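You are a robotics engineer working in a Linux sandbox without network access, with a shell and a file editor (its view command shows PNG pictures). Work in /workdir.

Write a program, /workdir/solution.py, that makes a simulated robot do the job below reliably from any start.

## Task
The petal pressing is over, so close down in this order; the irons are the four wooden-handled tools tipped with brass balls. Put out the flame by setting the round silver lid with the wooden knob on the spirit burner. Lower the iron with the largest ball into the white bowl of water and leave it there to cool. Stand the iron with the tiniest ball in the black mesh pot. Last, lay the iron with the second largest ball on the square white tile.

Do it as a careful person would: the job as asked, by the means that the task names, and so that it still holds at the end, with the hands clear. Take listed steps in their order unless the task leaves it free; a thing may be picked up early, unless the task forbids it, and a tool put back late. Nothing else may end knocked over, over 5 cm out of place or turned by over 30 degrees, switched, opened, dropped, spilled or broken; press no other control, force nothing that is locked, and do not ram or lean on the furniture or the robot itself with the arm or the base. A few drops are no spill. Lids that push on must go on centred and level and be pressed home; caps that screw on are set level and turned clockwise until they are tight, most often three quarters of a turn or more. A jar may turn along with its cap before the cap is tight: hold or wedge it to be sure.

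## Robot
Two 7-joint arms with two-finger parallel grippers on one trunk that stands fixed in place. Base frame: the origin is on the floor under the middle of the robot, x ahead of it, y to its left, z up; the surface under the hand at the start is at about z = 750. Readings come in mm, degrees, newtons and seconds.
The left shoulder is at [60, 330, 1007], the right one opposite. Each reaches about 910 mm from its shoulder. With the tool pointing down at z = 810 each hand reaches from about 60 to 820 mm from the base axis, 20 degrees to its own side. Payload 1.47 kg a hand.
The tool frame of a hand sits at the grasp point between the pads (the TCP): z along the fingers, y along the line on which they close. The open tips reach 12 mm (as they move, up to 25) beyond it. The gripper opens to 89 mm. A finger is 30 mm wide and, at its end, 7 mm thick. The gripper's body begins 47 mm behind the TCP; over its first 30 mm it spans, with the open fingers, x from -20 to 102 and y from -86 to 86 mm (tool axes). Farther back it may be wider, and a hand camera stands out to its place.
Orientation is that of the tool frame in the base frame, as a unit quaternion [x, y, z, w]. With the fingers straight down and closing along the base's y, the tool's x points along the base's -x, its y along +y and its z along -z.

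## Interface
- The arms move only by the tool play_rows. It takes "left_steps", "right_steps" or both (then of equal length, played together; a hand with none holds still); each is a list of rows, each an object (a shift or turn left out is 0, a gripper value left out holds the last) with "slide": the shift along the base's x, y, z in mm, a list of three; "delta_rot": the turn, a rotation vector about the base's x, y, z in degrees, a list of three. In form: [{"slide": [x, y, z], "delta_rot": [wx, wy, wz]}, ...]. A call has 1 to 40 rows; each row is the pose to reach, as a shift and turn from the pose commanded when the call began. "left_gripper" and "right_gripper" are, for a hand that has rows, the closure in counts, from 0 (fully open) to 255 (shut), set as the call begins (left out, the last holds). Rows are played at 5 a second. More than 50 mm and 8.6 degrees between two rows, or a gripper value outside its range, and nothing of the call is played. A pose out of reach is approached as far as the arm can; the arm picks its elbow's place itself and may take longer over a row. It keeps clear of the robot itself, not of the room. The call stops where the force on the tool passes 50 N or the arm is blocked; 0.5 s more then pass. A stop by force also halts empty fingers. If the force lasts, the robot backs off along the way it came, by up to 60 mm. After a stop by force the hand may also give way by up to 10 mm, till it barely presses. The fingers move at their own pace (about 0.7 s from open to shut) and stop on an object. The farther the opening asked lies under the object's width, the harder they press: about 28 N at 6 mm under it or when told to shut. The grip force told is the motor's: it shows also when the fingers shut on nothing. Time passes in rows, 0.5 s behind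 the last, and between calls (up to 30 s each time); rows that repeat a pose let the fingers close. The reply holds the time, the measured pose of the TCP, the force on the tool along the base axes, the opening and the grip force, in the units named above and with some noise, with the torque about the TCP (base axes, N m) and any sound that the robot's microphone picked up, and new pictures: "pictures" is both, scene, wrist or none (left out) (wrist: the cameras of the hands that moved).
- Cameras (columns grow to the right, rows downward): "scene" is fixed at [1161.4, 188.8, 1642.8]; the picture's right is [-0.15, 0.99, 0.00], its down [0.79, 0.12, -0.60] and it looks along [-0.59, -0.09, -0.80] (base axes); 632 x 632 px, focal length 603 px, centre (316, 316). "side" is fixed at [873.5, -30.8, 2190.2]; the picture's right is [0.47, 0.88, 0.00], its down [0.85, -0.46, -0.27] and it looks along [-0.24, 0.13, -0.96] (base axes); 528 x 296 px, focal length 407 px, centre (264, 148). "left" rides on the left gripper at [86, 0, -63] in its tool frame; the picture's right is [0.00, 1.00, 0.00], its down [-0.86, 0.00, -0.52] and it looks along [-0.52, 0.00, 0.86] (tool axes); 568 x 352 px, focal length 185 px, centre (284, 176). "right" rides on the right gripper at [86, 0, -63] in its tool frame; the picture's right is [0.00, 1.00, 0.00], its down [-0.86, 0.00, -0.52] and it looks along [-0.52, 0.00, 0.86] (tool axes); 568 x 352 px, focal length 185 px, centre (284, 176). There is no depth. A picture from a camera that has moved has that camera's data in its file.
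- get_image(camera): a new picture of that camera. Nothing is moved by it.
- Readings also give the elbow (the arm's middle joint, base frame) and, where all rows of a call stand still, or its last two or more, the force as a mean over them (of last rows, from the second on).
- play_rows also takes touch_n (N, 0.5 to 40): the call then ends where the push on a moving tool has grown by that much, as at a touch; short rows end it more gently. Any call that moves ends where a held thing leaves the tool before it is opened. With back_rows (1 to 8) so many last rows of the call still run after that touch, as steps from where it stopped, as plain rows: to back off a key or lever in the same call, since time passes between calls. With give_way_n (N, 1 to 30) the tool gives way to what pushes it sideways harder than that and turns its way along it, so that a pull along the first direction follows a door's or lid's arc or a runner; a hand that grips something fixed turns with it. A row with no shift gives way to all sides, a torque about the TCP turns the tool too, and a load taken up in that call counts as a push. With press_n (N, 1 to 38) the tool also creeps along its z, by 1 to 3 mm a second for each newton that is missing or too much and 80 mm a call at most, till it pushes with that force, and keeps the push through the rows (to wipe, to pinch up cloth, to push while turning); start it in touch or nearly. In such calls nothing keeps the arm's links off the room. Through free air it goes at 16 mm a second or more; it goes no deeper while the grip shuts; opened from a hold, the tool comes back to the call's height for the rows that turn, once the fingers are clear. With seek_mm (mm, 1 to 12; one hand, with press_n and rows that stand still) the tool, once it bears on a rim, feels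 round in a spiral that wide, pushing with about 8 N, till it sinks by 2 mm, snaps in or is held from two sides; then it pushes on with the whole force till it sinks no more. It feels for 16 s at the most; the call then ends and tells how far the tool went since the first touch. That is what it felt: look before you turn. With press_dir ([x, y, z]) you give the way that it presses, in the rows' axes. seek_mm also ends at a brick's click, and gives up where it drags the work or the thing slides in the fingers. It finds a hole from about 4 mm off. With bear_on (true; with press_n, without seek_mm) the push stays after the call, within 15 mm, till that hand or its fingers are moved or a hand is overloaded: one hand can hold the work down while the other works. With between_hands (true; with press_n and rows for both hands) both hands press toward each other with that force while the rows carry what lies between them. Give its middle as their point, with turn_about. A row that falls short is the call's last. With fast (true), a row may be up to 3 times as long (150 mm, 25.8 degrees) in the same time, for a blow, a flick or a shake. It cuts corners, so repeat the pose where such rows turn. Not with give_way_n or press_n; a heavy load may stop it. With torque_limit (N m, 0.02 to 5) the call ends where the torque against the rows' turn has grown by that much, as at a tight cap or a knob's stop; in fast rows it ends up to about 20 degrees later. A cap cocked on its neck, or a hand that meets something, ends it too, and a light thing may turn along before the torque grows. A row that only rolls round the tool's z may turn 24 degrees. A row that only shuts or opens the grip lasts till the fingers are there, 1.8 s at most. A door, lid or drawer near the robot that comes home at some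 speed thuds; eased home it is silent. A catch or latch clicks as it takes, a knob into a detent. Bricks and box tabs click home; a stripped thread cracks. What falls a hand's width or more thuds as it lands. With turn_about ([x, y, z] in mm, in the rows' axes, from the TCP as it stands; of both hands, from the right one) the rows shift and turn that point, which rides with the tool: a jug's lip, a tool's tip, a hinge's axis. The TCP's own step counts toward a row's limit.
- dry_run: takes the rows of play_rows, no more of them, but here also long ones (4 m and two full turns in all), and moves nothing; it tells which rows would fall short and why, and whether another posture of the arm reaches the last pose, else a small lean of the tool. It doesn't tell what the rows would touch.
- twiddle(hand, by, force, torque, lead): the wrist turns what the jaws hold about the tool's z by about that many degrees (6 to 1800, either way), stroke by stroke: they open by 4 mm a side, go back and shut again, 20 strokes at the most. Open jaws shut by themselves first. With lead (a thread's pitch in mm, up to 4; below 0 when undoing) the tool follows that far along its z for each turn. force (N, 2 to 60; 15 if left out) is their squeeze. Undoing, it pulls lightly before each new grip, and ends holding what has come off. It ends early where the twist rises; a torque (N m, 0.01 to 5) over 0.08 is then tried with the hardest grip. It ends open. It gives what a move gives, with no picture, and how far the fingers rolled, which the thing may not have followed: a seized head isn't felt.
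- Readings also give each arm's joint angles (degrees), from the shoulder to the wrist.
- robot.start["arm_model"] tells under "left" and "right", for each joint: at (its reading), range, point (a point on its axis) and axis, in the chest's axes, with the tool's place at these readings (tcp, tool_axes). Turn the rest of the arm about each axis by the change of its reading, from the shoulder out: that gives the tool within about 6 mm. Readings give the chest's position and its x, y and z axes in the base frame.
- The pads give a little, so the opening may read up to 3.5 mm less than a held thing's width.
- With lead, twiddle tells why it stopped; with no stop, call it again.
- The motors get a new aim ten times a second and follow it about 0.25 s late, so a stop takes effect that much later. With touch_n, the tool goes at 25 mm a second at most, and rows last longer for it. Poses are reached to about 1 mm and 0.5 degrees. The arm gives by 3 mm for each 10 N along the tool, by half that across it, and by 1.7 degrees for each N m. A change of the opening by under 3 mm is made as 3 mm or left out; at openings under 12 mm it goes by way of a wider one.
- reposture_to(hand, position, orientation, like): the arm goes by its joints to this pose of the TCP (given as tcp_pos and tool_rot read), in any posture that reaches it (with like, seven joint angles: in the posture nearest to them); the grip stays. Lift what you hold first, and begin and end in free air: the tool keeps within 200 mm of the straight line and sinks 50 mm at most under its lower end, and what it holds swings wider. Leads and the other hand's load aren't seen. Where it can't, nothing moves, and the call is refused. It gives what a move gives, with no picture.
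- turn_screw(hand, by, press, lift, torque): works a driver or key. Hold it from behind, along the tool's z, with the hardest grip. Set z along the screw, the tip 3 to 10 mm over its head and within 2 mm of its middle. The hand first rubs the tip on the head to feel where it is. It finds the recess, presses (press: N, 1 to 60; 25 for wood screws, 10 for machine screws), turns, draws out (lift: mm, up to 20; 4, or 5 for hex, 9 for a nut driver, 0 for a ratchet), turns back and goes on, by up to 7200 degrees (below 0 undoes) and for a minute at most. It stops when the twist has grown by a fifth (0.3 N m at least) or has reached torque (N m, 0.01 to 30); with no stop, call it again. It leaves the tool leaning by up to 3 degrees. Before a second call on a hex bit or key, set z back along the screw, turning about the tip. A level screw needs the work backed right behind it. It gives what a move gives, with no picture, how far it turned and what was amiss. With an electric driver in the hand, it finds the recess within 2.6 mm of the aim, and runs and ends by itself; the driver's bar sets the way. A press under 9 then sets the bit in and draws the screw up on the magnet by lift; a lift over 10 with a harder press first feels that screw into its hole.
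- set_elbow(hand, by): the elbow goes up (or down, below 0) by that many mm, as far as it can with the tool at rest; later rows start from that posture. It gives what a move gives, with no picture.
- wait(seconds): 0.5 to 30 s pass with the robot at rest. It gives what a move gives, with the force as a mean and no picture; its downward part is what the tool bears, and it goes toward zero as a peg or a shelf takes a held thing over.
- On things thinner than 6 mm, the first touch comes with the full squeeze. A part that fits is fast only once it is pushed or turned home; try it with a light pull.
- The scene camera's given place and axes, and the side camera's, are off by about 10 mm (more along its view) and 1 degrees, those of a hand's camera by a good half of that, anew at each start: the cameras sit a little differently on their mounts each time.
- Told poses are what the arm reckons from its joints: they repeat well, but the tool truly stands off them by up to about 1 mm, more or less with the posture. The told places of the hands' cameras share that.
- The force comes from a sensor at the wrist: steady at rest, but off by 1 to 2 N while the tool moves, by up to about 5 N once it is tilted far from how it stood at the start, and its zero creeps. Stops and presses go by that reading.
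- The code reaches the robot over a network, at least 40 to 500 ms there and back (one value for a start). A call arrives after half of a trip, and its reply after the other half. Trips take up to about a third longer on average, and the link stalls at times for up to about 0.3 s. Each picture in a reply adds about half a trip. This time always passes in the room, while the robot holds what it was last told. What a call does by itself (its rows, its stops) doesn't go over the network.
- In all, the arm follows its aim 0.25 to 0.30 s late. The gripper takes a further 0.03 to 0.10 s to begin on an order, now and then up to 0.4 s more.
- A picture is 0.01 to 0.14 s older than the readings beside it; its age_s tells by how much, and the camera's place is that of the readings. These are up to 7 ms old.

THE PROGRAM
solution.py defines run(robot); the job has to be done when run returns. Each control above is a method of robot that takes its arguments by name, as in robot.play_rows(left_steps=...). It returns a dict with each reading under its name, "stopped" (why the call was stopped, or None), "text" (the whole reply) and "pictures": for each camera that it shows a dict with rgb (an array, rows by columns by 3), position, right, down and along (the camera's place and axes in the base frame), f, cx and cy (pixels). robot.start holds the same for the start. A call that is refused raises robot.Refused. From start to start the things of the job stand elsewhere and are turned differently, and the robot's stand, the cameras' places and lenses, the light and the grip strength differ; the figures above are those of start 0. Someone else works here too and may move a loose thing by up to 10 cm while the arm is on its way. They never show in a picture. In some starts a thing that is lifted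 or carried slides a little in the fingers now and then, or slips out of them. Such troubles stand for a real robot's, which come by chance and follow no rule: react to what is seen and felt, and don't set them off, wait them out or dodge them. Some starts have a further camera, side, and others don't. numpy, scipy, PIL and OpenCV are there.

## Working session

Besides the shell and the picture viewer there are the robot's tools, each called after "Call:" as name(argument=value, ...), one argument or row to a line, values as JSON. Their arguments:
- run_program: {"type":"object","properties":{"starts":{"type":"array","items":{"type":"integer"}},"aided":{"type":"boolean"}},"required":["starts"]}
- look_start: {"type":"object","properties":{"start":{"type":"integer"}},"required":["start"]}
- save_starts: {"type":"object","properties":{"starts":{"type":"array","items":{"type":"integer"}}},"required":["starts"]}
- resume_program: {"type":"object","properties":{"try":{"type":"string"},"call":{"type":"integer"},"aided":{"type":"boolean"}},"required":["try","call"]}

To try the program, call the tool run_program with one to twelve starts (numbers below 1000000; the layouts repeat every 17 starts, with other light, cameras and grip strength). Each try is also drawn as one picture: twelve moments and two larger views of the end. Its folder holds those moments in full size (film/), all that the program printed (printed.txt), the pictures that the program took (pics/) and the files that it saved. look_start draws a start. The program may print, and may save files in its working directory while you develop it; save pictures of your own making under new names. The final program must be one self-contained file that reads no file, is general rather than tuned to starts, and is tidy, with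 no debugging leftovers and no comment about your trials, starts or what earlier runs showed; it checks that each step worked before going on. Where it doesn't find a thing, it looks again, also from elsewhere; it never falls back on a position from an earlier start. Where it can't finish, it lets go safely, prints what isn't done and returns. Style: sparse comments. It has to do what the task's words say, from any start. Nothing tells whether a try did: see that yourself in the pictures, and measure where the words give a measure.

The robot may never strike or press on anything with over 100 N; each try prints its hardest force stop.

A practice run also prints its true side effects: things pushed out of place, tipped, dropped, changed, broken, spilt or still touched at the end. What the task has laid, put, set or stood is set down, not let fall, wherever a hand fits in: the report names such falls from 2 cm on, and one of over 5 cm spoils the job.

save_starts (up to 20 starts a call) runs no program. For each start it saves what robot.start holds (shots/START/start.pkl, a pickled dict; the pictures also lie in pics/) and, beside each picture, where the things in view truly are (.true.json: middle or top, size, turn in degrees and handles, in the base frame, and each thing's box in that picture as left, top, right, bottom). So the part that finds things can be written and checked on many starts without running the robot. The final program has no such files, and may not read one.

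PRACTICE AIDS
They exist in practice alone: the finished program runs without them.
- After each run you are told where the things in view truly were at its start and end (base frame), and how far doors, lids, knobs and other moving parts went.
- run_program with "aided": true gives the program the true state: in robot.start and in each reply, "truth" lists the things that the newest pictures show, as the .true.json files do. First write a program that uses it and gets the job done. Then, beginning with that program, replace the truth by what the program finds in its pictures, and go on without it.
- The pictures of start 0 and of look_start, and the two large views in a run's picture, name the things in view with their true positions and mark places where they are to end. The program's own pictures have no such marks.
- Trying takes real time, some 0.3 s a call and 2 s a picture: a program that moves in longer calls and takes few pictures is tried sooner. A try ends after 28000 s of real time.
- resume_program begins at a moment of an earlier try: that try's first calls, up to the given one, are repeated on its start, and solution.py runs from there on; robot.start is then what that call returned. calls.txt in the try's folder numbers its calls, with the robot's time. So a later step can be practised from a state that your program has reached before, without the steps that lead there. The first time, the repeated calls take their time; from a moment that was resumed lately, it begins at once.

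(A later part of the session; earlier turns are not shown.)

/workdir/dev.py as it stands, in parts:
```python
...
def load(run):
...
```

Call:
run_program(
  starts=[1048,2049,3050,4051,5052,6053,7054,8055,9056,10057,11058,12059],
)

```text
start 1048: the program ran to its end; ended at 252 s after 183 calls; force stops 0; side effects: none; picture: runs/014_start1048/film.png
truly, at the start (base frame, mm): snuffer lid middle [336.0, 49.0, 769.0], turned 88.0 degrees; spirit burner middle [384.0, -174.0, 776.0], turned 108.0 degrees; large ball iron middle [272.0, -69.0, 770.0], turned 125.0 degrees; water bowl middle [469.0, -2.0, 778.0], turned 1.0 degrees; tiny ball iron middle [266.0, 234.0, 763.0], turned 87.0 degrees; pen pot middle [818.0, -170.0, 799.0], turned -166.0 degrees; medium ball iron middle [319.0, 223.0, 764.0], turned 89.0 degrees; ceramic tile top [467.0, 199.0, 758.0], turned 88.0 degrees; silk petal middle [460.0, -225.0, 757.0], its own corners [[479.0, -239.0, 758.0], [484.0, -214.0, 757.0], [443.0, -205.0, 757.0], [442.0, -252.0, 760.0]], 100% lying open; silk petal middle [460.0, -256.0, 756.0], its own corners [[478.0, -273.0, 756.0], [481.0, -239.0, 756.0], [449.0, -238.0, 757.0], [434.0, -271.0, 757.0]], 100% lying open; small ball iron middle [525.0, -184.0, 763.0], turned 93.0 degrees; ceramic tile middle [467.0, 199.0, 754.0], turned 88.0 degrees; silk petal middle [485.0, -267.0, 759.0], its own corners [[501.0, -288.0, 757.0], [507.0, -250.0, 757.0], [462.0, -256.0, 761.0], [469.0, -285.0, 757.0]], 100% lying open; silk petal middle [487.0, -272.0, 756.0], its own corners [[503.0, -293.0, 756.0], [508.0, -251.0, 756.0], [467.0, -251.0, 757.0], [466.0, -288.0, 756.0]], 100% lying open; glass board middle [352.0, -297.0, 753.0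], turned 88.0 degrees; silk petal middle [443.0, -335.0, 758.0], its own corners [[458.0, -357.0, 758.0], [458.0, -314.0, 759.0], [413.0, -325.0, 757.0], [425.0, -357.0, 757.0]], 100% lying open
truly, at the end (base frame, mm): snuffer lid middle [382.0, -175.0, 801.0], turned 89.0 degrees; spirit burner middle [385.0, -173.0, 776.0], turned 108.0 degrees; large ball iron middle [398.0, -20.0, 822.0], turned -166.0 degrees; water bowl middle [469.0, -2.0, 778.0], turned 1.0 degrees; tiny ball iron middle [808.0, -150.0, 843.0], turned 122.0 degrees; pen pot middle [818.0, -170.0, 799.0], turned -166.0 degrees; medium ball iron middle [467.0, 199.0, 772.0], turned 133.0 degrees; ceramic tile top [467.0, 199.0, 758.0], turned 88.0 degrees; dial middle [367.0, 378.0, 798.0], turned to 0.0 degrees (shut 0.0, open 355.0); silk petal middle [306.0, -390.0, 798.0], its own corners [[327.0, -411.0, 797.0], [329.0, -368.0, 799.0], [294.0, -354.0, 801.0], [286.0, -418.0, 797.0]], 100% lying open; kitchen timer middle [367.0, 378.0, 767.0], turned 88.0 degrees; pressing cushion middle [292.0, -362.0, 775.0]; sponge middle [469.0, 364.0, 766.0]; cupped petal middle [315.0, -581.0, 762.0], its own corners [[340.0, -599.0, 765.0], [335.0, -552.0, 764.0], [293.0, -569.0, 762.0], [291.0, -590.0, 772.0]], 96% lying open; silk petal middle [415.0, -351.0, 757.0], its own corners [[432.0, -371.0, 758.0], [429.0, -329.0, 758.0], [398.0, -328.0, 758.0], [394.0, -378.0, 756.0]], 100% lying open; cupped petal middle [336.0, -587.0, 757.0], its own corners [[351.0, -606.0, 762.0], [350.0, -554.0, 766.0], [318.0, -571.0, 756.0], [313.0, -607.0, 759.0]], 100% lying open
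truly, parts that move: dial turns from 0 (shut) to 355 (open) degrees: 0 at the start, 0 to 0 on the way, 0 at the end; lighter trigger slides from 0 (shut) to 8 (open) mm: -0 at the start, -0 to -0 on the way, -0 at the end
Done.

start 2049: the program ran to its end; ended at 211 s after 183 calls; force stops 0; side effects: none; picture: runs/014_start2049/film.png
truly, at the start (base frame, mm): snuffer lid middle [364.0, 9.0, 769.0], turned 87.0 degrees; spirit burner middle [411.0, -215.0, 776.0], turned 107.0 degrees; large ball iron middle [300.0, -109.0, 770.0], turned 125.0 degrees; water bowl middle [512.0, -44.0, 778.0], turned 87.0 degrees; tiny ball iron middle [297.0, 194.0, 763.0], turned 86.0 degrees; pen pot middle [775.0, 64.0, 799.0], turned -54.0 degrees; medium ball iron middle [349.0, 182.0, 764.0], turned 88.0 degrees; ceramic tile top [497.0, 157.0, 758.0], turned 87.0 degrees; dial middle [399.0, 337.0, 798.0], turned to 0.0 degrees (shut 0.0, open 355.0); kitchen timer middle [399.0, 337.0, 767.0], turned 87.0 degrees; sponge middle [500.0, 322.0, 766.0]; ceramic tile middle [497.0, 157.0, 754.0], turned 87.0 degrees; lighter trigger middle [625.0, 113.0, 760.0], slid to -0.0 (shut 0.0, open 8.0); long lighter middle [633.0, 98.0, 760.0], turned 87.0 degrees
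truly, at the end (base frame, mm): snuffer lid middle [411.0, -216.0, 801.0], turned 87.0 degrees; spirit burner middle [411.0, -215.0, 776.0], turned 107.0 degrees; large ball iron middle [439.0, -61.0, 821.0], turned -167.0 degrees; water bowl middle [511.0, -45.0, 778.0], turned 87.0 degrees; tiny ball iron middle [786.0, 84.0, 843.0], turned 62.0 degrees; pen pot middle [775.0, 64.0, 799.0], turned -54.0 degrees; medium ball iron middle [498.0, 155.0, 772.0], turned 132.0 degrees; ceramic tile top [497.0, 157.0, 758.0], turned 87.0 degrees; silk petal middle [331.0, -430.0, 798.0], its own corners [[352.0, -451.0, 797.0], [354.0, -408.0, 799.0], [319.0, -394.0, 801.0], [311.0, -459.0, 797.0]], 100% lying open; dial middle [399.0, 337.0, 798.0], turned to 0.0 degrees (shut 0.0, open 355.0); pressing cushion middle [317.0, -402.0, 775.0]; silk petal middle [440.0, -392.0, 757.0], its own corners [[457.0, -413.0, 758.0], [454.0, -371.0, 758.0], [423.0, -369.0, 758.0], [419.0, -420.0, 756.0]], 100% lying open; kitchen timer middle [399.0, 337.0, 767.0], turned 87.0 degrees; silk petal middle [465.0, -389.0, 757.0], its own corners [[480.0, -411.0, 757.0], [484.0, -373.0, 757.0], [440.0, -364.0, 756.0], [448.0, -406.0, 756.0]], 100% lying open; silk petal middle [468.0, -377.0, 758.0], its own corners [[483.0, -399.0, 758.0], [484.0, -356.0, 759.0], [438.0, -366.0, 757.0], [449.0, -398.0, 757.0]], 100% lying open; silk petal middle [491.0, -384.0, 756.0], its own corners [[504.0, -408.0, 757.0], [509.0, -365.0, 757.0], [459.0, -367.0, 756.0], [472.0, -404.0, 756.0]], 100% lying open
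truly, parts that move: dial turns from 0 (shut) to 355 (open) degrees: 0 at the start, 0 to 0 on the way, 0 at the end; lighter trigger slides from 0 (shut) to 8 (open) mm: -0 at the start, -0 to -0 on the way, -0 at the end
Done.

start 3050: the program ran to its end; ended at 213 s after 181 calls; force stops 0; side effects: none; picture: runs/014_start3050/film.png
truly, at the start (base frame, mm): snuffer lid middle [405.0, 74.0, 769.0], turned 87.0 degrees; spirit burner middle [451.0, -149.0, 776.0], turned 107.0 degrees; large ball iron middle [340.0, -44.0, 770.0], turned 125.0 degrees; water bowl middle [552.0, 22.0, 778.0], turned 87.0 degrees; tiny ball iron middle [337.0, 260.0, 763.0], turned 86.0 degrees; pen pot middle [797.0, -181.0, 799.0], turned -78.0 degrees; medium ball iron middle [390.0, 248.0, 764.0], turned 88.0 degrees; ceramic tile top [537.0, 223.0, 758.0], turned 87.0 degrees; ceramic tile middle [537.0, 223.0, 754.0], turned 87.0 degrees; dial middle [439.0, 403.0, 798.0], turned to 0.0 degrees (shut 0.0, open 355.0); kitchen timer middle [439.0, 403.0, 767.0], turned 87.0 degrees; sponge middle [540.0, 388.0, 766.0]; glass board middle [417.0, -272.0, 753.0], turned 87.0 degrees; silk petal middle [371.0, -365.0, 798.0], its own corners [[392.0, -386.0, 797.0], [394.0, -343.0, 799.0], [359.0, -328.0, 801.0], [351.0, -393.0, 797.0]], 100% lying open; silk petal middle [526.0, -201.0, 757.0], its own corners [[546.0, -216.0, 758.0], [550.0, -190.0, 757.0], [510.0, -181.0, 757.0], [509.0, -228.0, 760.0]], 100% lying open; pressing cushion middle [358.0, -337.0, 775.0]
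truly, at the end (base frame, mm): snuffer lid middle [449.0, -149.0, 801.0], turned 88.0 degrees; spirit burner middle [452.0, -149.0, 776.0], turned 107.0 degrees; large ball iron middle [481.0, 5.0, 821.0], turned -166.0 degrees; water bowl middle [552.0, 22.0, 778.0], turned 87.0 degrees; tiny ball iron middle [792.0, -159.0, 843.0], turned 106.0 degrees; pen pot middle [797.0, -181.0, 799.0], turned -78.0 degrees; medium ball iron middle [535.0, 221.0, 772.0], turned 42.0 degrees; ceramic tile top [537.0, 223.0, 758.0], turned 87.0 degrees; dial middle [439.0, 403.0, 798.0], turned to 0.0 degrees (shut 0.0, open 355.0); silk petal middle [371.0, -365.0, 798.0], its own corners [[392.0, -386.0, 797.0], [394.0, -343.0, 799.0], [359.0, -328.0, 801.0], [351.0, -393.0, 797.0]], 100% lying open; kitchen timer middle [439.0, 403.0, 767.0], turned 87.0 degrees; cupped petal middle [378.0, -556.0, 762.0], its own corners [[403.0, -574.0, 765.0], [398.0, -527.0, 764.0], [356.0, -544.0, 762.0], [354.0, -565.0, 772.0]], 96% lying open; pressing cushion middle [358.0, -337.0, 775.0]; cupped petal middle [400.0, -562.0, 757.0], its own corners [[414.0, -581.0, 762.0], [414.0, -529.0, 766.0], [381.0, -545.0, 756.0], [376.0, -582.0, 759.0]], 100% lying open; cupped petal middle [395.0, -570.0, 757.0], its own corners [[409.0, -591.0, 766.0], [421.0, -538.0, 768.0], [379.0, -552.0, 754.0], [375.0, -585.0, 761.0]], 100% lying open; cupped petal middle [393.0, -577.0, 759.0], its own corners [[399.0, -605.0, 771.0], [411.0, -548.0, 760.0], [376.0, -561.0, 754.0], [380.0, -595.0, 765.0]], 100% lying open
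truly, parts that move: dial turns from 0 (shut) to 355 (open) degrees: 0 at the start, 0 to 0 on the way, 0 at the end; lighter trigger slides from 0 (shut) to 8 (open) mm: -0 at the start, -0 to -0 on the way, -0 at the end
Done.

start 4051: the program ran to its end; ended at 226 s after 218 calls; force stops 0; side effects: none; picture: runs/014_start4051/film.png
truly, at the start (base frame, mm): snuffer lid middle [389.0, 48.0, 769.0], turned 87.0 degrees; spirit burner middle [437.0, -175.0, 776.0], turned 107.0 degrees; large ball iron middle [326.0, -70.0, 770.0], turned 125.0 degrees; water bowl middle [537.0, -3.0, 778.0], turned 87.0 degrees; tiny ball iron middle [321.0, 233.0, 763.0], turned 87.0 degrees; pen pot middle [782.0, -134.0, 799.0], turned 67.0 degrees; medium ball iron middle [374.0, 222.0, 764.0], turned 88.0 degrees; ceramic tile top [521.0, 198.0, 758.0], turned 87.0 degrees; dial middle [422.0, 377.0, 798.0], turned to 0.0 degrees (shut 0.0, open 355.0); glass board middle [404.0, -298.0, 753.0], turned 87.0 degrees; silk petal middle [358.0, -391.0, 798.0], its own corners [[379.0, -411.0, 797.0], [381.0, -368.0, 799.0], [346.0, -354.0, 801.0], [338.0, -419.0, 797.0]], 100% lying open; pressing cushion middle [345.0, -363.0, 775.0]; silk petal middle [512.0, -226.0, 757.0], its own corners [[532.0, -241.0, 758.0], [536.0, -215.0, 757.0], [496.0, -207.0, 757.0], [495.0, -254.0, 760.0]], 100% lying open; silk petal middle [513.0, -257.0, 756.0], its own corners [[531.0, -274.0, 756.0], [534.0, -240.0, 756.0], [502.0, -239.0, 757.0], [486.0, -272.0, 757.0]], 100% lying open; kitchen timer middle [422.0, 377.0, 767.0], turned 87.0 degrees; silk petal middle [538.0, -269.0, 759.0], its own corners [[553.0, -289.0, 757.0], [560.0, -252.0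, 757.0], [514.0, -257.0, 761.0], [522.0, -286.0, 757.0]], 100% lying open
truly, at the end (base frame, mm): snuffer lid middle [437.0, -174.0, 801.0], turned 88.0 degrees; spirit burner middle [437.0, -175.0, 776.0], turned 107.0 degrees; large ball iron middle [466.0, -21.0, 822.0], turned -166.0 degrees; water bowl middle [537.0, -4.0, 778.0], turned 87.0 degrees; tiny ball iron middle [779.0, -112.0, 843.0], turned 95.0 degrees; pen pot middle [782.0, -134.0, 799.0], turned 67.0 degrees; medium ball iron middle [520.0, 197.0, 772.0], turned 43.0 degrees; ceramic tile top [521.0, 198.0, 758.0], turned 87.0 degrees; silk petal middle [358.0, -391.0, 798.0], its own corners [[379.0, -411.0, 797.0], [381.0, -368.0, 799.0], [346.0, -354.0, 801.0], [338.0, -419.0, 797.0]], 100% lying open; dial middle [422.0, 377.0, 798.0], turned to 0.0 degrees (shut 0.0, open 355.0); pressing cushion middle [345.0, -363.0, 775.0]; kitchen timer middle [422.0, 377.0, 767.0], turned 87.0 degrees; cupped petal middle [366.0, -582.0, 762.0], its own corners [[391.0, -600.0, 765.0], [386.0, -553.0, 764.0], [344.0, -570.0, 762.0], [342.0, -591.0, 772.0]], 96% lying open; cupped petal middle [388.0, -588.0, 757.0], its own corners [[402.0, -606.0, 762.0], [401.0, -555.0, 766.0], [369.0, -571.0, 756.0], [364.0, -608.0, 759.0]], 100% lying open; cupped petal middle [383.0, -596.0, 757.0], its own corners [[397.0, -617.0, 766.0], [409.0, -564.0, 768.0], [367.0, -578.0, 754.0], [363.0, -611.0, 761.0]], 100% lying open; cupped petal middle [381.0, -603.0, 759.0], its own corners [[387.0, -631.0, 771.0], [399.0, -574.0, 760.0], [364.0, -587.0, 754.0], [369.0, -621.0, 765.0]], 100% lying open
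truly, parts that move: dial turns from 0 (shut) to 355 (open) degrees: 0 at the start, 0 to 0 on the way, 0 at the end; lighter trigger slides from 0 (shut) to 8 (open) mm: -0 at the start, -0 to -0 on the way, -0 at the end
second largest iron onto the tile: the medium iron slipped out of the fingers
Done.

start 5052: the program ran to its end; ended at 276 s after 225 calls; force stops 0; side effects: none; picture: runs/014_start5052/film.png
truly, at the start (base frame, mm): snuffer lid middle [345.0, 41.0, 769.0], turned 90.0 degrees; spirit burner middle [401.0, -180.0, 776.0], turned 110.0 degrees; large ball iron middle [286.0, -79.0, 770.0], turned 127.0 degrees; water bowl middle [495.0, -5.0, 778.0], turned 90.0 degrees; tiny ball iron middle [269.0, 223.0, 763.0], turned 89.0 degrees; pen pot middle [737.0, 119.0, 799.0], turned 30.0 degrees; medium ball iron middle [322.0, 214.0, 764.0], turned 91.0 degrees; ceramic tile top [471.0, 195.0, 758.0], turned 90.0 degrees; dial middle [365.0, 371.0, 798.0], turned to 0.0 degrees (shut 0.0, open 355.0); silk petal middle [478.0, -228.0, 757.0], its own corners [[498.0, -242.0, 758.0], [502.0, -217.0, 757.0], [461.0, -209.0, 757.0], [462.0, -256.0, 760.0]], 100% lying open; silk petal middle [480.0, -260.0, 756.0], its own corners [[498.0, -275.0, 756.0], [500.0, -242.0, 756.0], [468.0, -242.0, 757.0], [454.0, -275.0, 757.0]], 100% lying open; small ball iron middle [542.0, -185.0, 763.0], turned 95.0 degrees; glass board middle [373.0, -304.0, 753.0], turned 90.0 degrees; ceramic tile middle [471.0, 195.0, 754.0], turned 90.0 degrees; silk petal middle [505.0, -270.0, 759.0], its own corners [[521.0, -290.0, 757.0], [527.0, -252.0, 757.0], [482.0, -259.0, 761.0], [490.0, -288.0, 757.0]], 100% lying open;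 silk petal middle [507.0, -274.0, 756.0], its own corners [[524.0, -295.0, 756.0], [528.0, -252.0, 756.0], [486.0, -254.0, 757.0], [487.0, -292.0, 756.0]], 100% lying open
truly, at the end (base frame, mm): snuffer lid middle [400.0, -180.0, 801.0], turned 90.0 degrees; spirit burner middle [402.0, -180.0, 776.0], turned 110.0 degrees; large ball iron middle [432.0, -43.0, 822.0], turned -149.0 degrees; water bowl middle [495.0, -5.0, 778.0], turned 90.0 degrees; tiny ball iron middle [751.0, 127.0, 834.0], turned 32.0 degrees; pen pot middle [737.0, 119.0, 799.0], turned 30.0 degrees; medium ball iron middle [472.0, 194.0, 772.0], turned 134.0 degrees; ceramic tile top [471.0, 195.0, 758.0], turned 90.0 degrees; silk petal middle [331.0, -399.0, 798.0], its own corners [[353.0, -419.0, 797.0], [353.0, -376.0, 799.0], [317.0, -363.0, 801.0], [312.0, -428.0, 797.0]], 100% lying open; dial middle [365.0, 371.0, 798.0], turned to 0.0 degrees (shut 0.0, open 355.0); pressing cushion middle [316.0, -371.0, 775.0]; kitchen timer middle [365.0, 371.0, 767.0], turned 90.0 degrees; cupped petal middle [346.0, -590.0, 762.0], its own corners [[372.0, -606.0, 765.0], [365.0, -559.0, 764.0], [323.0, -578.0, 762.0], [323.0, -599.0, 772.0]], 96% lying open; sponge middle [467.0, 360.0, 766.0]; silk petal middle [438.0, -356.0, 757.0], its own corners [[456.0, -376.0, 758.0], [451.0, -334.0, 758.0], [420.0, -333.0, 758.0], [418.0, -384.0, 756.0]], 100% lying open; cupped petal middle [368.0, -595.0, 757.0], its own corners [[383.0, -613.0, 762.0], [380.0, -561.0, 766.0], [348.0, -579.0, 756.0], [345.0, -616.0, 759.0]], 100% lying open
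truly, parts that move: dial turns from 0 (shut) to 355 (open) degrees: 0 at the start, 0 to 0 on the way, 0 at the end; lighter trigger slides from 0 (shut) to 8 (open) mm: -0 at the start, -0 to -0 on the way, -0 at the end
largest iron into the bowl: the large iron slipped out of the fingers
Done.

start 6053: the program ran to its end; ended at 212 s after 183 calls; force stops 0; side effects: none; picture: runs/014_start6053/film.png
truly, at the start (base frame, mm): snuffer lid middle [357.0, -18.0, 769.0], turned 95.0 degrees; spirit burner middle [434.0, -233.0, 776.0], turned 115.0 degrees; large ball iron middle [310.0, -144.0, 770.0], turned 133.0 degrees; water bowl middle [510.0, -50.0, 778.0], turned 95.0 degrees; tiny ball iron middle [264.0, 156.0, 763.0], turned 94.0 degrees; pen pot middle [801.0, 167.0, 799.0], turned -17.0 degrees; medium ball iron middle [318.0, 152.0, 764.0], turned 96.0 degrees; ceramic tile top [468.0, 147.0, 758.0], turned 95.0 degrees; dial middle [345.0, 312.0, 798.0], turned to 0.0 degrees (shut 0.0, open 355.0); ceramic tile middle [468.0, 147.0, 754.0], turned 95.0 degrees; kitchen timer middle [345.0, 312.0, 767.0], turned 95.0 degrees; silk petal middle [515.0, -274.0, 757.0], its own corners [[537.0, -286.0, 758.0], [538.0, -260.0, 757.0], [497.0, -257.0, 757.0], [502.0, -303.0, 760.0]], 100% lying open; sponge middle [448.0, 311.0, 766.0]; glass board middle [418.0, -359.0, 753.0], turned 95.0 degrees; silk petal middle [520.0, -305.0, 756.0], its own corners [[540.0, -319.0, 756.0], [539.0, -285.0, 756.0], [507.0, -288.0, 757.0], [495.0, -323.0, 757.0]], 100% lying open; small ball iron middle [575.0, -225.0, 763.0], turned 100.0 degrees
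truly, at the end (base frame, mm): snuffer lid middle [433.0, -233.0, 801.0], turned 96.0 degrees; spirit burner middle [434.0, -233.0, 776.0], turned 115.0 degrees; large ball iron middle [447.0, -86.0, 822.0], turned -150.0 degrees; water bowl middle [510.0, -50.0, 778.0], turned 95.0 degrees; tiny ball iron middle [780.0, 174.0, 842.0], turned 156.0 degrees; pen pot middle [801.0, 167.0, 799.0], turned -17.0 degrees; medium ball iron middle [469.0, 147.0, 772.0], turned 140.0 degrees; ceramic tile top [468.0, 147.0, 758.0], turned 95.0 degrees; silk petal middle [385.0, -458.0, 798.0], its own corners [[408.0, -475.0, 797.0], [404.0, -432.0, 799.0], [368.0, -423.0, 801.0], [369.0, -488.0, 797.0]], 100% lying open; pressing cushion middle [367.0, -432.0, 775.0]; dial middle [345.0, 312.0, 798.0], turned to 0.0 degrees (shut 0.0, open 355.0); silk petal middle [488.0, -405.0, 757.0], its own corners [[507.0, -422.0, 758.0], [498.0, -382.0, 758.0], [468.0, -384.0, 758.0], [470.0, -435.0, 756.0]], 100% lying open; glass board middle [418.0, -359.0, 753.0], turned 95.0 degrees; kitchen timer middle [345.0, 312.0, 767.0], turned 95.0 degrees; silk petal middle [512.0, -398.0, 757.0], its own corners [[530.0, -418.0, 757.0], [528.0, -379.0, 757.0], [484.0, -377.0, 756.0], [498.0, -417.0, 756.0]], 100% lying open; sponge middle [448.0, 311.0, 766.0]
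truly, parts that move: dial turns from 0 (shut) to 355 (open) degrees: 0 at the start, 0 to 0 on the way, 0 at the end; lighter trigger slides from 0 (shut) to 8 (open) mm: -0 at the start, -0 to -0 on the way, -0 at the end
Done.

start 7054: the program ran to its end; ended at 208 s after 182 calls; force stops 0; side effects: none; picture: runs/014_start7054/film.png
truly, at the start (base frame, mm): snuffer lid middle [347.0, 61.0, 769.0], turned 89.0 degrees; spirit burner middle [401.0, -160.0, 776.0], turned 109.0 degrees; large ball iron middle [286.0, -58.0, 770.0], turned 127.0 degrees; water bowl middle [496.0, 14.0, 778.0], turned 89.0 degrees; tiny ball iron middle [273.0, 245.0, 763.0], turned 88.0 degrees; pen pot middle [902.0, 40.0, 799.0], turned -173.0 degrees; medium ball iron middle [327.0, 235.0, 764.0], turned 90.0 degrees; ceramic tile top [475.0, 214.0, 758.0], turned 89.0 degrees; dial middle [371.0, 391.0, 798.0], turned to 0.0 degrees (shut 0.0, open 355.0); sponge middle [472.0, 379.0, 766.0]; silk petal middle [477.0, -209.0, 757.0], its own corners [[497.0, -224.0, 758.0], [501.0, -198.0, 757.0], [460.0, -191.0, 757.0], [460.0, -238.0, 760.0]], 100% lying open; kitchen timer middle [371.0, 391.0, 767.0], turned 89.0 degrees; silk petal middle [479.0, -241.0, 756.0], its own corners [[497.0, -257.0, 756.0], [499.0, -223.0, 756.0], [467.0, -223.0, 757.0], [452.0, -256.0, 757.0]], 100% lying open; ceramic tile middle [475.0, 214.0, 754.0], turned 89.0 degrees; small ball iron middle [542.0, -167.0, 763.0], turned 94.0 degrees; glass board middle [371.0, -284.0, 753.0], turned 89.0 degrees
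truly, at the end (base frame, mm): snuffer lid middle [400.0, -160.0, 801.0], turned 90.0 degrees; spirit burner middle [401.0, -160.0, 776.0], turned 109.0 degrees; large ball iron middle [432.0, -22.0, 822.0], turned -151.0 degrees; water bowl middle [496.0, 14.0, 778.0], turned 89.0 degrees; tiny ball iron middle [887.0, 57.0, 843.0], turned 130.0 degrees; pen pot middle [902.0, 40.0, 799.0], turned -173.0 degrees; medium ball iron middle [476.0, 213.0, 772.0], turned 134.0 degrees; ceramic tile top [475.0, 214.0, 758.0], turned 89.0 degrees; dial middle [371.0, 391.0, 798.0], turned to 0.0 degrees (shut 0.0, open 355.0); silk petal middle [328.0, -378.0, 798.0], its own corners [[349.0, -398.0, 797.0], [350.0, -355.0, 799.0], [314.0, -342.0, 801.0], [308.0, -407.0, 797.0]], 100% lying open; kitchen timer middle [371.0, 391.0, 767.0], turned 89.0 degrees; pressing cushion middle [313.0, -351.0, 775.0]; cupped petal middle [341.0, -569.0, 762.0], its own corners [[366.0, -586.0, 765.0], [360.0, -539.0, 764.0], [318.0, -558.0, 762.0], [317.0, -579.0, 772.0]], 96% lying open; sponge middle [472.0, 379.0, 766.0]; cupped petal middle [362.0, -575.0, 757.0], its own corners [[377.0, -593.0, 762.0], [375.0, -541.0, 766.0], [343.0, -559.0, 756.0], [339.0, -595.0, 759.0]], 100% lying open; cupped petal middle [358.0, -583.0, 757.0], its own corners [[373.0, -603.0, 766.0], [382.0, -550.0, 768.0], [341.0, -566.0, 754.0], [338.0, -598.0, 761.0]], 100% lying open
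truly, parts that move: dial turns from 0 (shut) to 355 (open) degrees: 0 at the start, 0 to 0 on the way, 0 at the end; lighter trigger slides from 0 (shut) to 8 (open) mm: -0 at the start, -0 to -0 on the way, -0 at the end
Done.

start 8055: the program ran to its end; ended at 305 s after 216 calls; force stops 0; side effects: none; picture: runs/014_start8055/film.png
truly, at the start (base frame, mm): snuffer lid middle [328.0, -70.0, 769.0], turned 88.0 degrees; spirit burner middle [376.0, -293.0, 776.0], turned 108.0 degrees; large ball iron middle [264.0, -188.0, 770.0], turned 125.0 degrees; water bowl middle [476.0, -122.0, 778.0], turned 88.0 degrees; tiny ball iron middle [259.0, 115.0, 763.0], turned 87.0 degrees; pen pot middle [808.0, -147.0, 799.0], turned 81.0 degrees; medium ball iron middle [312.0, 104.0, 764.0], turned 88.0 degrees; ceramic tile top [459.0, 79.0, 758.0], turned 88.0 degrees; dial middle [360.0, 259.0, 798.0], turned to 0.0 degrees (shut 0.0, open 355.0); ceramic tile middle [459.0, 79.0, 754.0], turned 88.0 degrees; silk petal middle [451.0, -344.0, 757.0], its own corners [[470.0, -359.0, 758.0], [475.0, -334.0, 757.0], [435.0, -325.0, 757.0], [434.0, -372.0, 760.0]], 100% lying open; kitchen timer middle [360.0, 259.0, 767.0], turned 88.0 degrees; sponge middle [461.0, 244.0, 766.0]; small ball iron middle [517.0, -303.0, 763.0], turned 93.0 degrees; silk petal middle [452.0, -376.0, 756.0], its own corners [[469.0, -392.0, 756.0], [472.0, -359.0, 756.0], [440.0, -357.0, 757.0], [425.0, -390.0, 757.0]], 100% lying open
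truly, at the end (base frame, mm): snuffer lid middle [375.0, -294.0, 801.0], turned 88.0 degrees; spirit burner middle [376.0, -293.0, 776.0], turned 107.0 degrees; large ball iron middle [404.0, -139.0, 821.0], turned -166.0 degrees; water bowl middle [475.0, -122.0, 778.0], turned 88.0 degrees; tiny ball iron middle [813.0, -132.0, 834.0], turned 73.0 degrees; pen pot middle [808.0, -147.0, 799.0], turned 81.0 degrees; medium ball iron middle [461.0, 76.0, 772.0], turned 132.0 degrees; ceramic tile top [459.0, 79.0, 758.0], turned 88.0 degrees; silk petal middle [297.0, -509.0, 798.0], its own corners [[318.0, -530.0, 797.0], [320.0, -487.0, 799.0], [285.0, -473.0, 801.0], [277.0, -538.0, 797.0]], 100% lying open; pressing cushion middle [283.0, -481.0, 775.0]; silk petal middle [406.0, -471.0, 757.0], its own corners [[423.0, -491.0, 758.0], [420.0, -449.0, 758.0], [389.0, -447.0, 758.0], [385.0, -498.0, 756.0]], 100% lying open; silk petal middle [434.0, -455.0, 758.0], its own corners [[449.0, -477.0, 758.0], [449.0, -433.0, 759.0], [404.0, -444.0, 757.0], [416.0, -476.0, 757.0]], 100% lying open; silk petal middle [431.0, -467.0, 757.0], its own corners [[446.0, -489.0, 757.0], [450.0, -450.0, 757.0], [406.0, -442.0, 756.0], [415.0, -484.0, 756.0]], 100% lying open; silk petal middle [457.0, -461.0, 756.0], its own corners [[470.0, -485.0, 757.0], [475.0, -443.0, 757.0], [425.0, -445.0, 756.0], [438.0, -482.0, 756.0]], 100% lying open; glass board middle [343.0, -416.0, 753.0], turned 88.0 degrees; silk petal middle [476.0, -387.0, 759.0], its own corners [[492.0, -407.0, 757.0], [498.0, -370.0, 757.0], [453.0, -375.0, 761.0], [460.0, -405.0, 757.0]], 100% lying open
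truly, parts that move: dial turns from 0 (shut) to 355 (open) degrees: 0 at the start, 0 to 0 on the way, 0 at the end; lighter trigger slides from 0 (shut) to 8 (open) mm: -0 at the start, -0 to -0 on the way, -0 at the end
tiniest iron into the pot: the tiny iron slipped out of the fingers
Done.

start 9056: the program ran to its end; ended at 251 s after 186 calls; force stops 0; side effects: none; picture: runs/014_start9056/film.png
truly, at the start (base frame, mm): snuffer lid middle [377.0, 25.0, 769.0], turned 85.0 degrees; spirit burner middle [415.0, -200.0, 776.0], turned 105.0 degrees; large ball iron middle [308.0, -90.0, 770.0], turned 123.0 degrees; water bowl middle [494.0, -10.0, 778.0], turned -85.0 degrees; tiny ball iron middle [316.0, 213.0, 763.0], turned 84.0 degrees; pen pot middle [754.0, -8.0, 799.0], turned 129.0 degrees; medium ball iron middle [369.0, 200.0, 764.0], turned 86.0 degrees; ceramic tile top [515.0, 169.0, 758.0], turned 85.0 degrees; dial middle [424.0, 352.0, 798.0], turned to 0.0 degrees (shut 0.0, open 355.0); ceramic tile middle [515.0, 169.0, 754.0], turned 85.0 degrees; kitchen timer middle [424.0, 352.0, 767.0], turned 85.0 degrees; sponge middle [524.0, 334.0, 766.0]; lighter trigger middle [642.0, 120.0, 760.0], slid to -0.0 (shut 0.0, open 8.0); silk petal middle [488.0, -254.0, 757.0], its own corners [[507.0, -270.0, 758.0], [513.0, -244.0, 757.0], [473.0, -234.0, 757.0], [469.0, -281.0, 760.0]], 100% lying open; long lighter middle [649.0, 104.0, 760.0], turned 85.0 degrees
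truly, at the end (base frame, mm): snuffer lid middle [416.0, -200.0, 801.0], turned 83.0 degrees; spirit burner middle [416.0, -200.0, 776.0], turned 105.0 degrees; large ball iron middle [431.0, -46.0, 822.0], turned -150.0 degrees; water bowl middle [494.0, -10.0, 778.0], turned -85.0 degrees; tiny ball iron middle [770.0, -6.0, 834.0], turned 15.0 degrees; pen pot middle [755.0, -8.0, 799.0], turned 129.0 degrees; medium ball iron middle [514.0, 168.0, 772.0], turned 40.0 degrees; ceramic tile top [515.0, 169.0, 758.0], turned 85.0 degrees; silk petal middle [327.0, -412.0, 798.0], its own corners [[347.0, -434.0, 797.0], [350.0, -391.0, 799.0], [316.0, -375.0, 801.0], [306.0, -439.0, 797.0]], 100% lying open; dial middle [424.0, 352.0, 798.0], turned to 0.0 degrees (shut 0.0, open 355.0); pressing cushion middle [314.0, -384.0, 775.0]; kitchen timer middle [424.0, 352.0, 767.0], turned 85.0 degrees; silk petal middle [438.0, -378.0, 757.0], its own corners [[454.0, -399.0, 758.0], [452.0, -357.0, 758.0], [422.0, -354.0, 758.0], [415.0, -405.0, 756.0]], 100% lying open; silk petal middle [462.0, -376.0, 757.0], its own corners [[477.0, -399.0, 757.0], [482.0, -360.0, 757.0], [439.0, -350.0, 756.0], [445.0, -392.0, 756.0]], 100% lying open; cupped petal middle [327.0, -603.0, 762.0], its own corners [[351.0, -622.0, 765.0], [348.0, -575.0, 764.0], [305.0, -590.0, 762.0], [302.0, -611.0, 772.0]], 96% lying open; silk petal middle [466.0, -364.0, 758.0], its own corners [[480.0, -386.0, 758.0], [482.0, -343.0, 759.0], [436.0, -352.0, 757.0], [447.0, -384.0, 757.0]], 100% lying open
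truly, parts that move: dial turns from 0 (shut) to 355 (open) degrees: 0 at the start, 0 to 0 on the way, 0 at the end; lighter trigger slides from 0 (shut) to 8 (open) mm: -0 at the start, -0 to -0 on the way, -0 at the end
Done.

start 10057: the program ran to its end; ended at 236 s after 181 calls; force stops 0; side effects: none; picture: runs/014_start10057/film.png
truly, at the start (base frame, mm): snuffer lid middle [409.0, -58.0, 769.0], turned 88.0 degrees; spirit burner middle [457.0, -281.0, 776.0], turned 108.0 degrees; large ball iron middle [345.0, -176.0, 770.0], turned 125.0 degrees; water bowl middle [557.0, -109.0, 778.0], turned 88.0 degrees; tiny ball iron middle [340.0, 127.0, 763.0], turned 87.0 degrees; pen pot middle [878.0, -39.0, 799.0], turned -166.0 degrees; medium ball iron middle [393.0, 116.0, 764.0], turned 88.0 degrees; ceramic tile top [540.0, 92.0, 758.0], turned 88.0 degrees; silk petal middle [532.0, -332.0, 757.0], its own corners [[552.0, -346.0, 758.0], [556.0, -321.0, 757.0], [516.0, -312.0, 757.0], [515.0, -359.0, 760.0]], 100% lying open; dial middle [441.0, 271.0, 798.0], turned to 0.0 degrees (shut 0.0, open 355.0); silk petal middle [533.0, -363.0, 756.0], its own corners [[551.0, -380.0, 756.0], [554.0, -346.0, 756.0], [522.0, -345.0, 757.0], [506.0, -378.0, 757.0]], 100% lying open; glass board middle [424.0, -404.0, 753.0], turned 88.0 degrees; small ball iron middle [598.0, -291.0, 763.0], turned 93.0 degrees; silk petal middle [558.0, -375.0, 759.0], its own corners [[573.0, -395.0, 757.0], [580.0, -358.0, 757.0], [534.0, -363.0, 761.0], [542.0, -392.0, 757.0]], 100% lying open; silk petal middle [560.0, -379.0, 756.0], its own corners [[576.0, -400.0, 756.0], [581.0, -358.0, 756.0], [539.0, -358.0, 757.0], [538.0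, -395.0, 756.0]], 100% lying open; ceramic tile middle [540.0, 92.0, 754.0], turned 88.0 degrees
truly, at the end (base frame, mm): snuffer lid middle [456.0, -281.0, 801.0], turned 88.0 degrees; spirit burner middle [457.0, -280.0, 776.0], turned 108.0 degrees; large ball iron middle [486.0, -126.0, 821.0], turned -166.0 degrees; water bowl middle [557.0, -109.0, 778.0], turned 88.0 degrees; tiny ball iron middle [880.0, -16.0, 844.0], turned 80.0 degrees; pen pot middle [878.0, -38.0, 799.0], turned -166.0 degrees; medium ball iron middle [539.0, 92.0, 772.0], turned 42.0 degrees; ceramic tile top [540.0, 92.0, 758.0], turned 88.0 degrees; silk petal middle [379.0, -497.0, 798.0], its own corners [[400.0, -517.0, 797.0], [401.0, -474.0, 799.0], [366.0, -460.0, 801.0], [359.0, -525.0, 797.0]], 100% lying open; pressing cushion middle [365.0, -469.0, 775.0]; glass board middle [424.0, -404.0, 753.0], turned 88.0 degrees; silk petal middle [488.0, -458.0, 757.0], its own corners [[505.0, -478.0, 758.0], [501.0, -436.0, 758.0], [471.0, -435.0, 758.0], [466.0, -485.0, 756.0]], 100% lying open; dial middle [441.0, 271.0, 798.0], turned to 0.0 degrees (shut 0.0, open 355.0); silk petal middle [512.0, -455.0, 757.0], its own corners [[527.0, -477.0, 757.0], [531.0, -438.0, 757.0], [488.0, -430.0, 756.0], [496.0, -471.0, 756.0]], 100% lying open; silk petal middle [515.0, -442.0, 758.0], its own corners [[531.0, -464.0, 758.0], [531.0, -421.0, 759.0], [485.0, -432.0, 757.0], [497.0, -463.0, 757.0]], 100% lying open; silk petal middle [538.0, -449.0, 756.0], its own corners [[552.0, -473.0, 757.0], [557.0, -431.0, 757.0], [506.0, -433.0, 756.0], [520.0, -469.0, 756.0]], 100% lying open
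truly, parts that move: dial turns from 0 (shut) to 355 (open) degrees: 0 at the start, 0 to 0 on the way, 0 at the end; lighter trigger slides from 0 (shut) to 8 (open) mm: -0 at the start, -0 to -0 on the way, -0 at the end
Done.

start 11058: the program ran to its end; ended at 225 s after 181 calls; force stops 0; side effects: none; picture: runs/014_start11058/film.png
truly, at the start (base frame, mm): snuffer lid middle [386.0, 14.0, 769.0], turned 87.0 degrees; spirit burner middle [431.0, -210.0, 776.0], turned 107.0 degrees; large ball iron middle [321.0, -104.0, 770.0], turned 125.0 degrees; water bowl middle [533.0, -39.0, 778.0], turned 87.0 degrees; tiny ball iron middle [319.0, 200.0, 763.0], turned 86.0 degrees; pen pot middle [898.0, 87.0, 799.0], turned 74.0 degrees; medium ball iron middle [372.0, 188.0, 764.0], turned 88.0 degrees; ceramic tile top [519.0, 162.0, 758.0], turned 87.0 degrees; dial middle [421.0, 343.0, 798.0], turned to 0.0 degrees (shut 0.0, open 355.0); ceramic tile middle [519.0, 162.0, 754.0], turned 87.0 degrees; kitchen timer middle [421.0, 343.0, 767.0], turned 87.0 degrees; sponge middle [523.0, 327.0, 766.0]; lighter trigger middle [647.0, 117.0, 760.0], slid to -0.0 (shut 0.0, open 8.0); long lighter middle [655.0, 102.0, 760.0], turned 87.0 degrees; silk petal middle [506.0, -261.0, 757.0], its own corners [[525.0, -276.0, 758.0], [530.0, -251.0, 757.0], [490.0, -242.0, 757.0], [488.0, -289.0, 760.0]], 100% lying open
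truly, at the end (base frame, mm): snuffer lid middle [430.0, -210.0, 801.0], turned 87.0 degrees; spirit burner middle [432.0, -210.0, 776.0], turned 107.0 degrees; large ball iron middle [462.0, -58.0, 822.0], turned -165.0 degrees; water bowl middle [533.0, -39.0, 778.0], turned 87.0 degrees; tiny ball iron middle [893.0, 109.0, 843.0], turned 100.0 degrees; pen pot middle [898.0, 87.0, 799.0], turned 74.0 degrees; medium ball iron middle [521.0, 160.0, 772.0], turned 132.0 degrees; ceramic tile top [519.0, 162.0, 758.0], turned 87.0 degrees; silk petal middle [350.0, -425.0, 798.0], its own corners [[371.0, -446.0, 797.0], [373.0, -403.0, 799.0], [339.0, -388.0, 801.0], [330.0, -453.0, 797.0]], 100% lying open; dial middle [421.0, 343.0, 798.0], turned to 0.0 degrees (shut 0.0, open 355.0); pressing cushion middle [337.0, -397.0, 775.0]; kitchen timer middle [421.0, 343.0, 767.0], turned 87.0 degrees; silk petal middle [460.0, -387.0, 757.0], its own corners [[477.0, -407.0, 758.0], [474.0, -366.0, 758.0], [443.0, -364.0, 758.0], [438.0, -414.0, 756.0]], 100% lying open; silk petal middle [485.0, -384.0, 757.0], its own corners [[500.0, -406.0, 757.0], [504.0, -368.0, 757.0], [460.0, -359.0, 756.0], [468.0, -400.0, 756.0]], 100% lying open; cupped petal middle [357.0, -616.0, 762.0], its own corners [[381.0, -634.0, 765.0], [377.0, -587.0, 764.0], [334.0, -604.0, 762.0], [333.0, -625.0, 772.0]], 96% lying open; silk petal middle [488.0, -372.0, 758.0], its own corners [[503.0, -394.0, 758.0], [503.0, -351.0, 759.0], [458.0, -361.0, 757.0], [469.0, -393.0, 757.0]], 100% lying open
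truly, parts that move: dial turns from 0 (shut) to 355 (open) degrees: 0 at the start, 0 to 0 on the way, 0 at the end; lighter trigger slides from 0 (shut) to 8 (open) mm: -0 at the start, -0 to -0 on the way, -0 at the end
Done.

start 12059: the program ran to its end; ended at 250 s after 189 calls; force stops 0; side effects: none; picture: runs/014_start12059/film.png
truly, at the start (base frame, mm): snuffer lid middle [354.0, -49.0, 769.0], turned 87.0 degrees; spirit burner middle [399.0, -273.0, 776.0], turned 107.0 degrees; large ball iron middle [289.0, -166.0, 770.0], turned 124.0 degrees; water bowl middle [501.0, -102.0, 778.0], turned 87.0 degrees; tiny ball iron middle [288.0, 137.0, 763.0], turned 86.0 degrees; pen pot middle [865.0, -182.0, 799.0], turned 113.0 degrees; medium ball iron middle [340.0, 125.0, 764.0], turned 88.0 degrees; ceramic tile top [488.0, 99.0, 758.0], turned 87.0 degrees; silk petal middle [474.0, -324.0, 757.0], its own corners [[493.0, -339.0, 758.0], [498.0, -314.0, 757.0], [458.0, -305.0, 757.0], [456.0, -352.0, 760.0]], 100% lying open; ceramic tile middle [488.0, 99.0, 754.0], turned 87.0 degrees; small ball iron middle [540.0, -285.0, 763.0], turned 92.0 degrees; silk petal middle [474.0, -356.0, 756.0], its own corners [[492.0, -373.0, 756.0], [495.0, -339.0, 756.0], [463.0, -338.0, 757.0], [447.0, -370.0, 757.0]], 100% lying open; dial middle [390.0, 280.0, 798.0], turned to 0.0 degrees (shut 0.0, open 355.0); silk petal middle [499.0, -368.0, 759.0], its own corners [[514.0, -388.0, 757.0], [521.0, -351.0, 757.0], [476.0, -355.0, 761.0], [483.0, -385.0, 757.0]], 100% lying open; silk petal middle [501.0, -372.0, 756.0], its own corners [[517.0, -394.0, 756.0], [522.0, -351.0, 756.0], [481.0, -351.0, 757.0], [479.0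, -388.0, 756.0]], 100% lying open; glass board middle [365.0, -395.0, 753.0], turned 87.0 degrees
truly, at the end (base frame, mm): snuffer lid middle [399.0, -273.0, 801.0], turned 87.0 degrees; spirit burner middle [400.0, -273.0, 776.0], turned 107.0 degrees; large ball iron middle [430.0, -120.0, 821.0], turned -166.0 degrees; water bowl middle [501.0, -102.0, 778.0], turned 87.0 degrees; tiny ball iron middle [847.0, -168.0, 843.0], turned 142.0 degrees; pen pot middle [865.0, -182.0, 799.0], turned 113.0 degrees; medium ball iron middle [490.0, 97.0, 772.0], turned 132.0 degrees; ceramic tile top [488.0, 99.0, 758.0], turned 87.0 degrees; silk petal middle [318.0, -488.0, 798.0], its own corners [[339.0, -508.0, 797.0], [341.0, -465.0, 799.0], [306.0, -451.0, 801.0], [298.0, -516.0, 797.0]], 100% lying open; pressing cushion middle [305.0, -460.0, 775.0]; silk petal middle [428.0, -450.0, 757.0], its own corners [[444.0, -471.0, 758.0], [442.0, -429.0, 758.0], [411.0, -427.0, 758.0], [406.0, -477.0, 756.0]], 100% lying open; silk petal middle [452.0, -447.0, 757.0], its own corners [[467.0, -469.0, 757.0], [472.0, -431.0, 757.0], [428.0, -422.0, 756.0], [436.0, -463.0, 756.0]], 100% lying open; silk petal middle [456.0, -435.0, 758.0], its own corners [[471.0, -457.0, 758.0], [471.0, -414.0, 759.0], [425.0, -424.0, 757.0], [437.0, -456.0, 757.0]], 100% lying open; glass board middle [365.0, -395.0, 753.0], turned 87.0 degrees; dial middle [390.0, 280.0, 798.0], turned to 0.0 degrees (shut 0.0, open 355.0); silk petal middle [478.0, -442.0, 756.0], its own corners [[492.0, -466.0, 757.0], [497.0, -424.0, 757.0], [446.0, -425.0, 756.0], [460.0, -462.0, 756.0]], 100% lying open
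truly, parts that move: dial turns from 0 (shut) to 355 (open) degrees: 0 at the start, 0 to 0 on the way, 0 at the end; lighter trigger slides from 0 (shut) to 8 (open) mm: -0 at the start, -0 to -0 on the way, -0 at the end
Done.
```

View /workdir/runs/014_start8055/film.png

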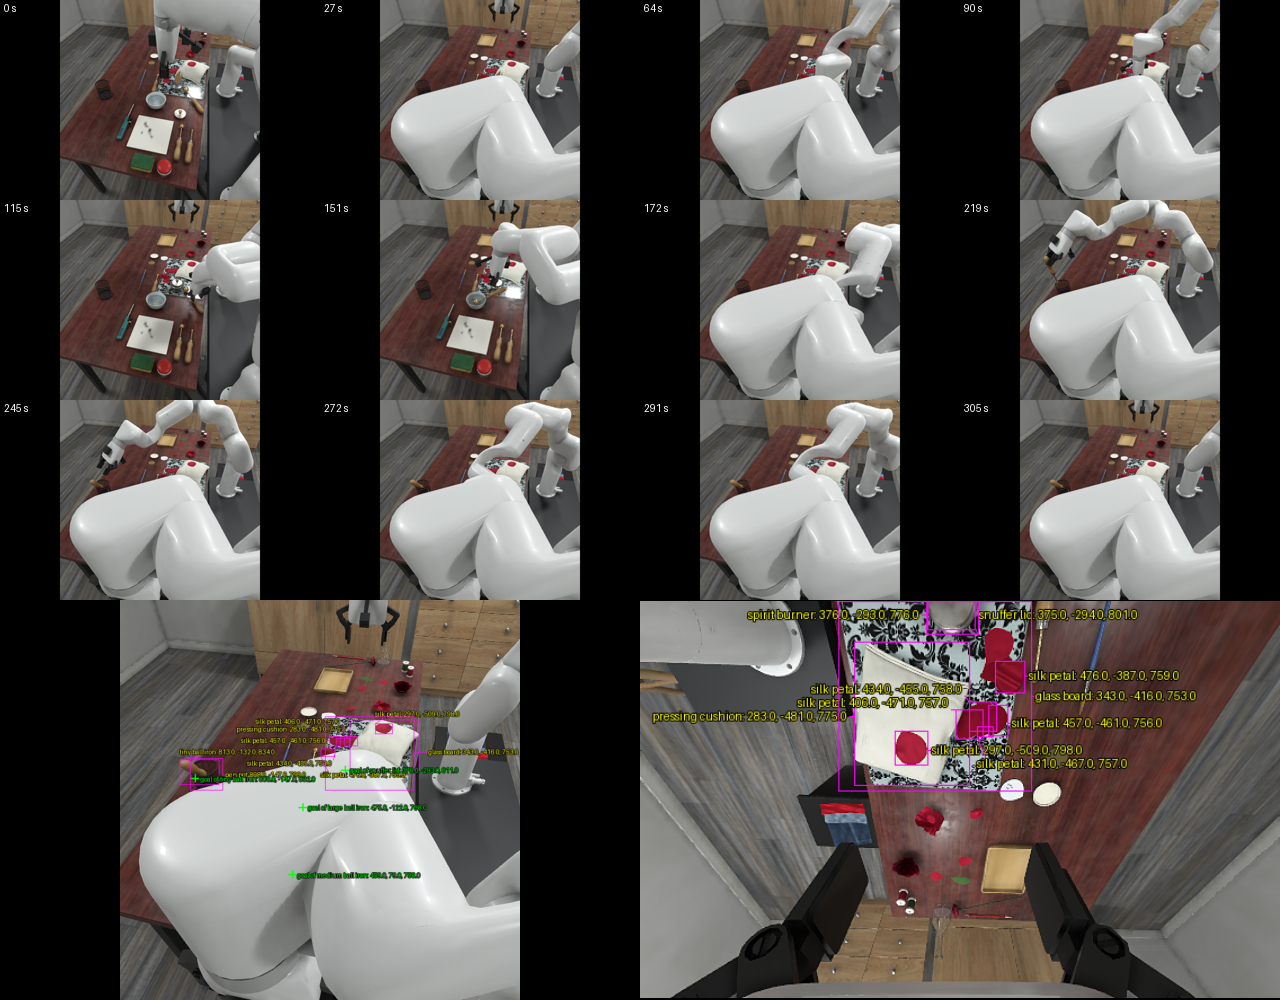

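```bash
cd /workdir && ls runs/014_start8055 runs/014_start8055/film; ls runs/014_start8055/pics | tail -8; cat runs/014_start8055/pics/$(ls runs/014_start8055/pics | grep scene.json | tail -1); grep -il 'thud\|sound' runs/014_*/calls.txt; tail -5 runs/014_start8055/calls.txt | cut -c1-250
```

```text
runs/014_start8055:
calls.txt
film
film.png
pics
printed.txt
solution.py

runs/014_start8055/film:
00_0s.png
01_27s.png
02_64s.png
03_90s.png
04_115s.png
05_151s.png
06_172s.png
07_219s.png
08_245s.png
09_272s.png
10_291s.png
11_305s.png
228_scene.json
228_scene.png
229_right.json
229_right.png
230_scene.json
230_scene.png
231_right.json
231_right.png
{"position": [298.6, 556.1, 1536.2], "right": [-0.9832, -0.1826, 0.0], "down": [-0.1299, 0.6995, -0.7027], "along": [0.1283, -0.6909, -0.7115], "f": 556.9, "cx": 316.0, "cy": 316.0, "age_s": 0.038}212 294.8 s play_rows
213 296.5 s play_rows
214 298.7 s play_rows
215 304.0 s reposture_to
216 305.1 s play_rows
```

```bash
cd /workdir && cat > endcheck.py <<'E'
import glob, json, numpy as np, cv2, sys
G = {1048:[(385,-173),(469,-2),(818,-170),(467,199)],2049:[(411,-215),(511,-45),(775,64),(497,157)],3050:[(452,-149),(552,22),(797,-181),(537,223)],
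4051:[(437,-175),(537,-4),(782,-134),(521,198)],5052:[(402,-180),(495,-5),(737,119),(471,195)],6053:[(434,-233),(510,-50),(801,167),(468,147)],
7054:[(401,-160),(496,14),(902,40),(475,214)],8055:[(376,-293),(475,-122),(808,-147),(459,79)],9056:[(416,-200),(494,-10),(755,-8),(515,169)],
10057:[(457,-280),(557,-109),(878,-38),(540,92)],11058:[(432,-210),(533,-39),(898,87),(519,162)],12059:[(400,-273),(501,-102),(865,-182),(488,99)]}
Z=[805,800,830,765]; R=[65,130,120,135]; S=170
rows=[]
for s,g in G.items():
    fs=sorted(f for f in glob.glob(f'runs/014_start{s}/pics/*.json') if 'left' in f or 'right' in f)
    tiles=[]
    for (x,y),z,r in zip(g,Z,R):
        t=np.zeros((S,S,3),np.uint8)
        for f in fs[::-1]:
            c=json.load(open(f)); d=np.array([x,y,z])-c['position']; w=d@c['along']
            if w<40: continue
            u,v=d@c['right']/w*c['f']+c['cx'], d@c['down']/w*c['f']+c['cy']
            if 40<u<528 and 15<v<215 and np.linalg.norm(d)<(300 if r<100 else 420):
                k=S/2/(r/w*c['f'])
                t=cv2.warpAffine(cv2.imread(f[:-4]+'png'),np.array([[k,0,S/2-k*u],[0,k,S/2-k*v]]),(S,S),flags=cv2.INTER_CUBIC)
                cv2.putText(t,f"{s} #{f.split('/')[-1][:3]}",(2,12),0,0.4,(0,255,255),1); break
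        tiles.append(t)
    rows.append(np.hstack(tiles))
cv2.imwrite('v/end014.png',np.vstack([np.hstack(rows[i:i+2]) for i in range(0,12,2)]))
E
python3 endcheck.py
```

```text
(no output)
```

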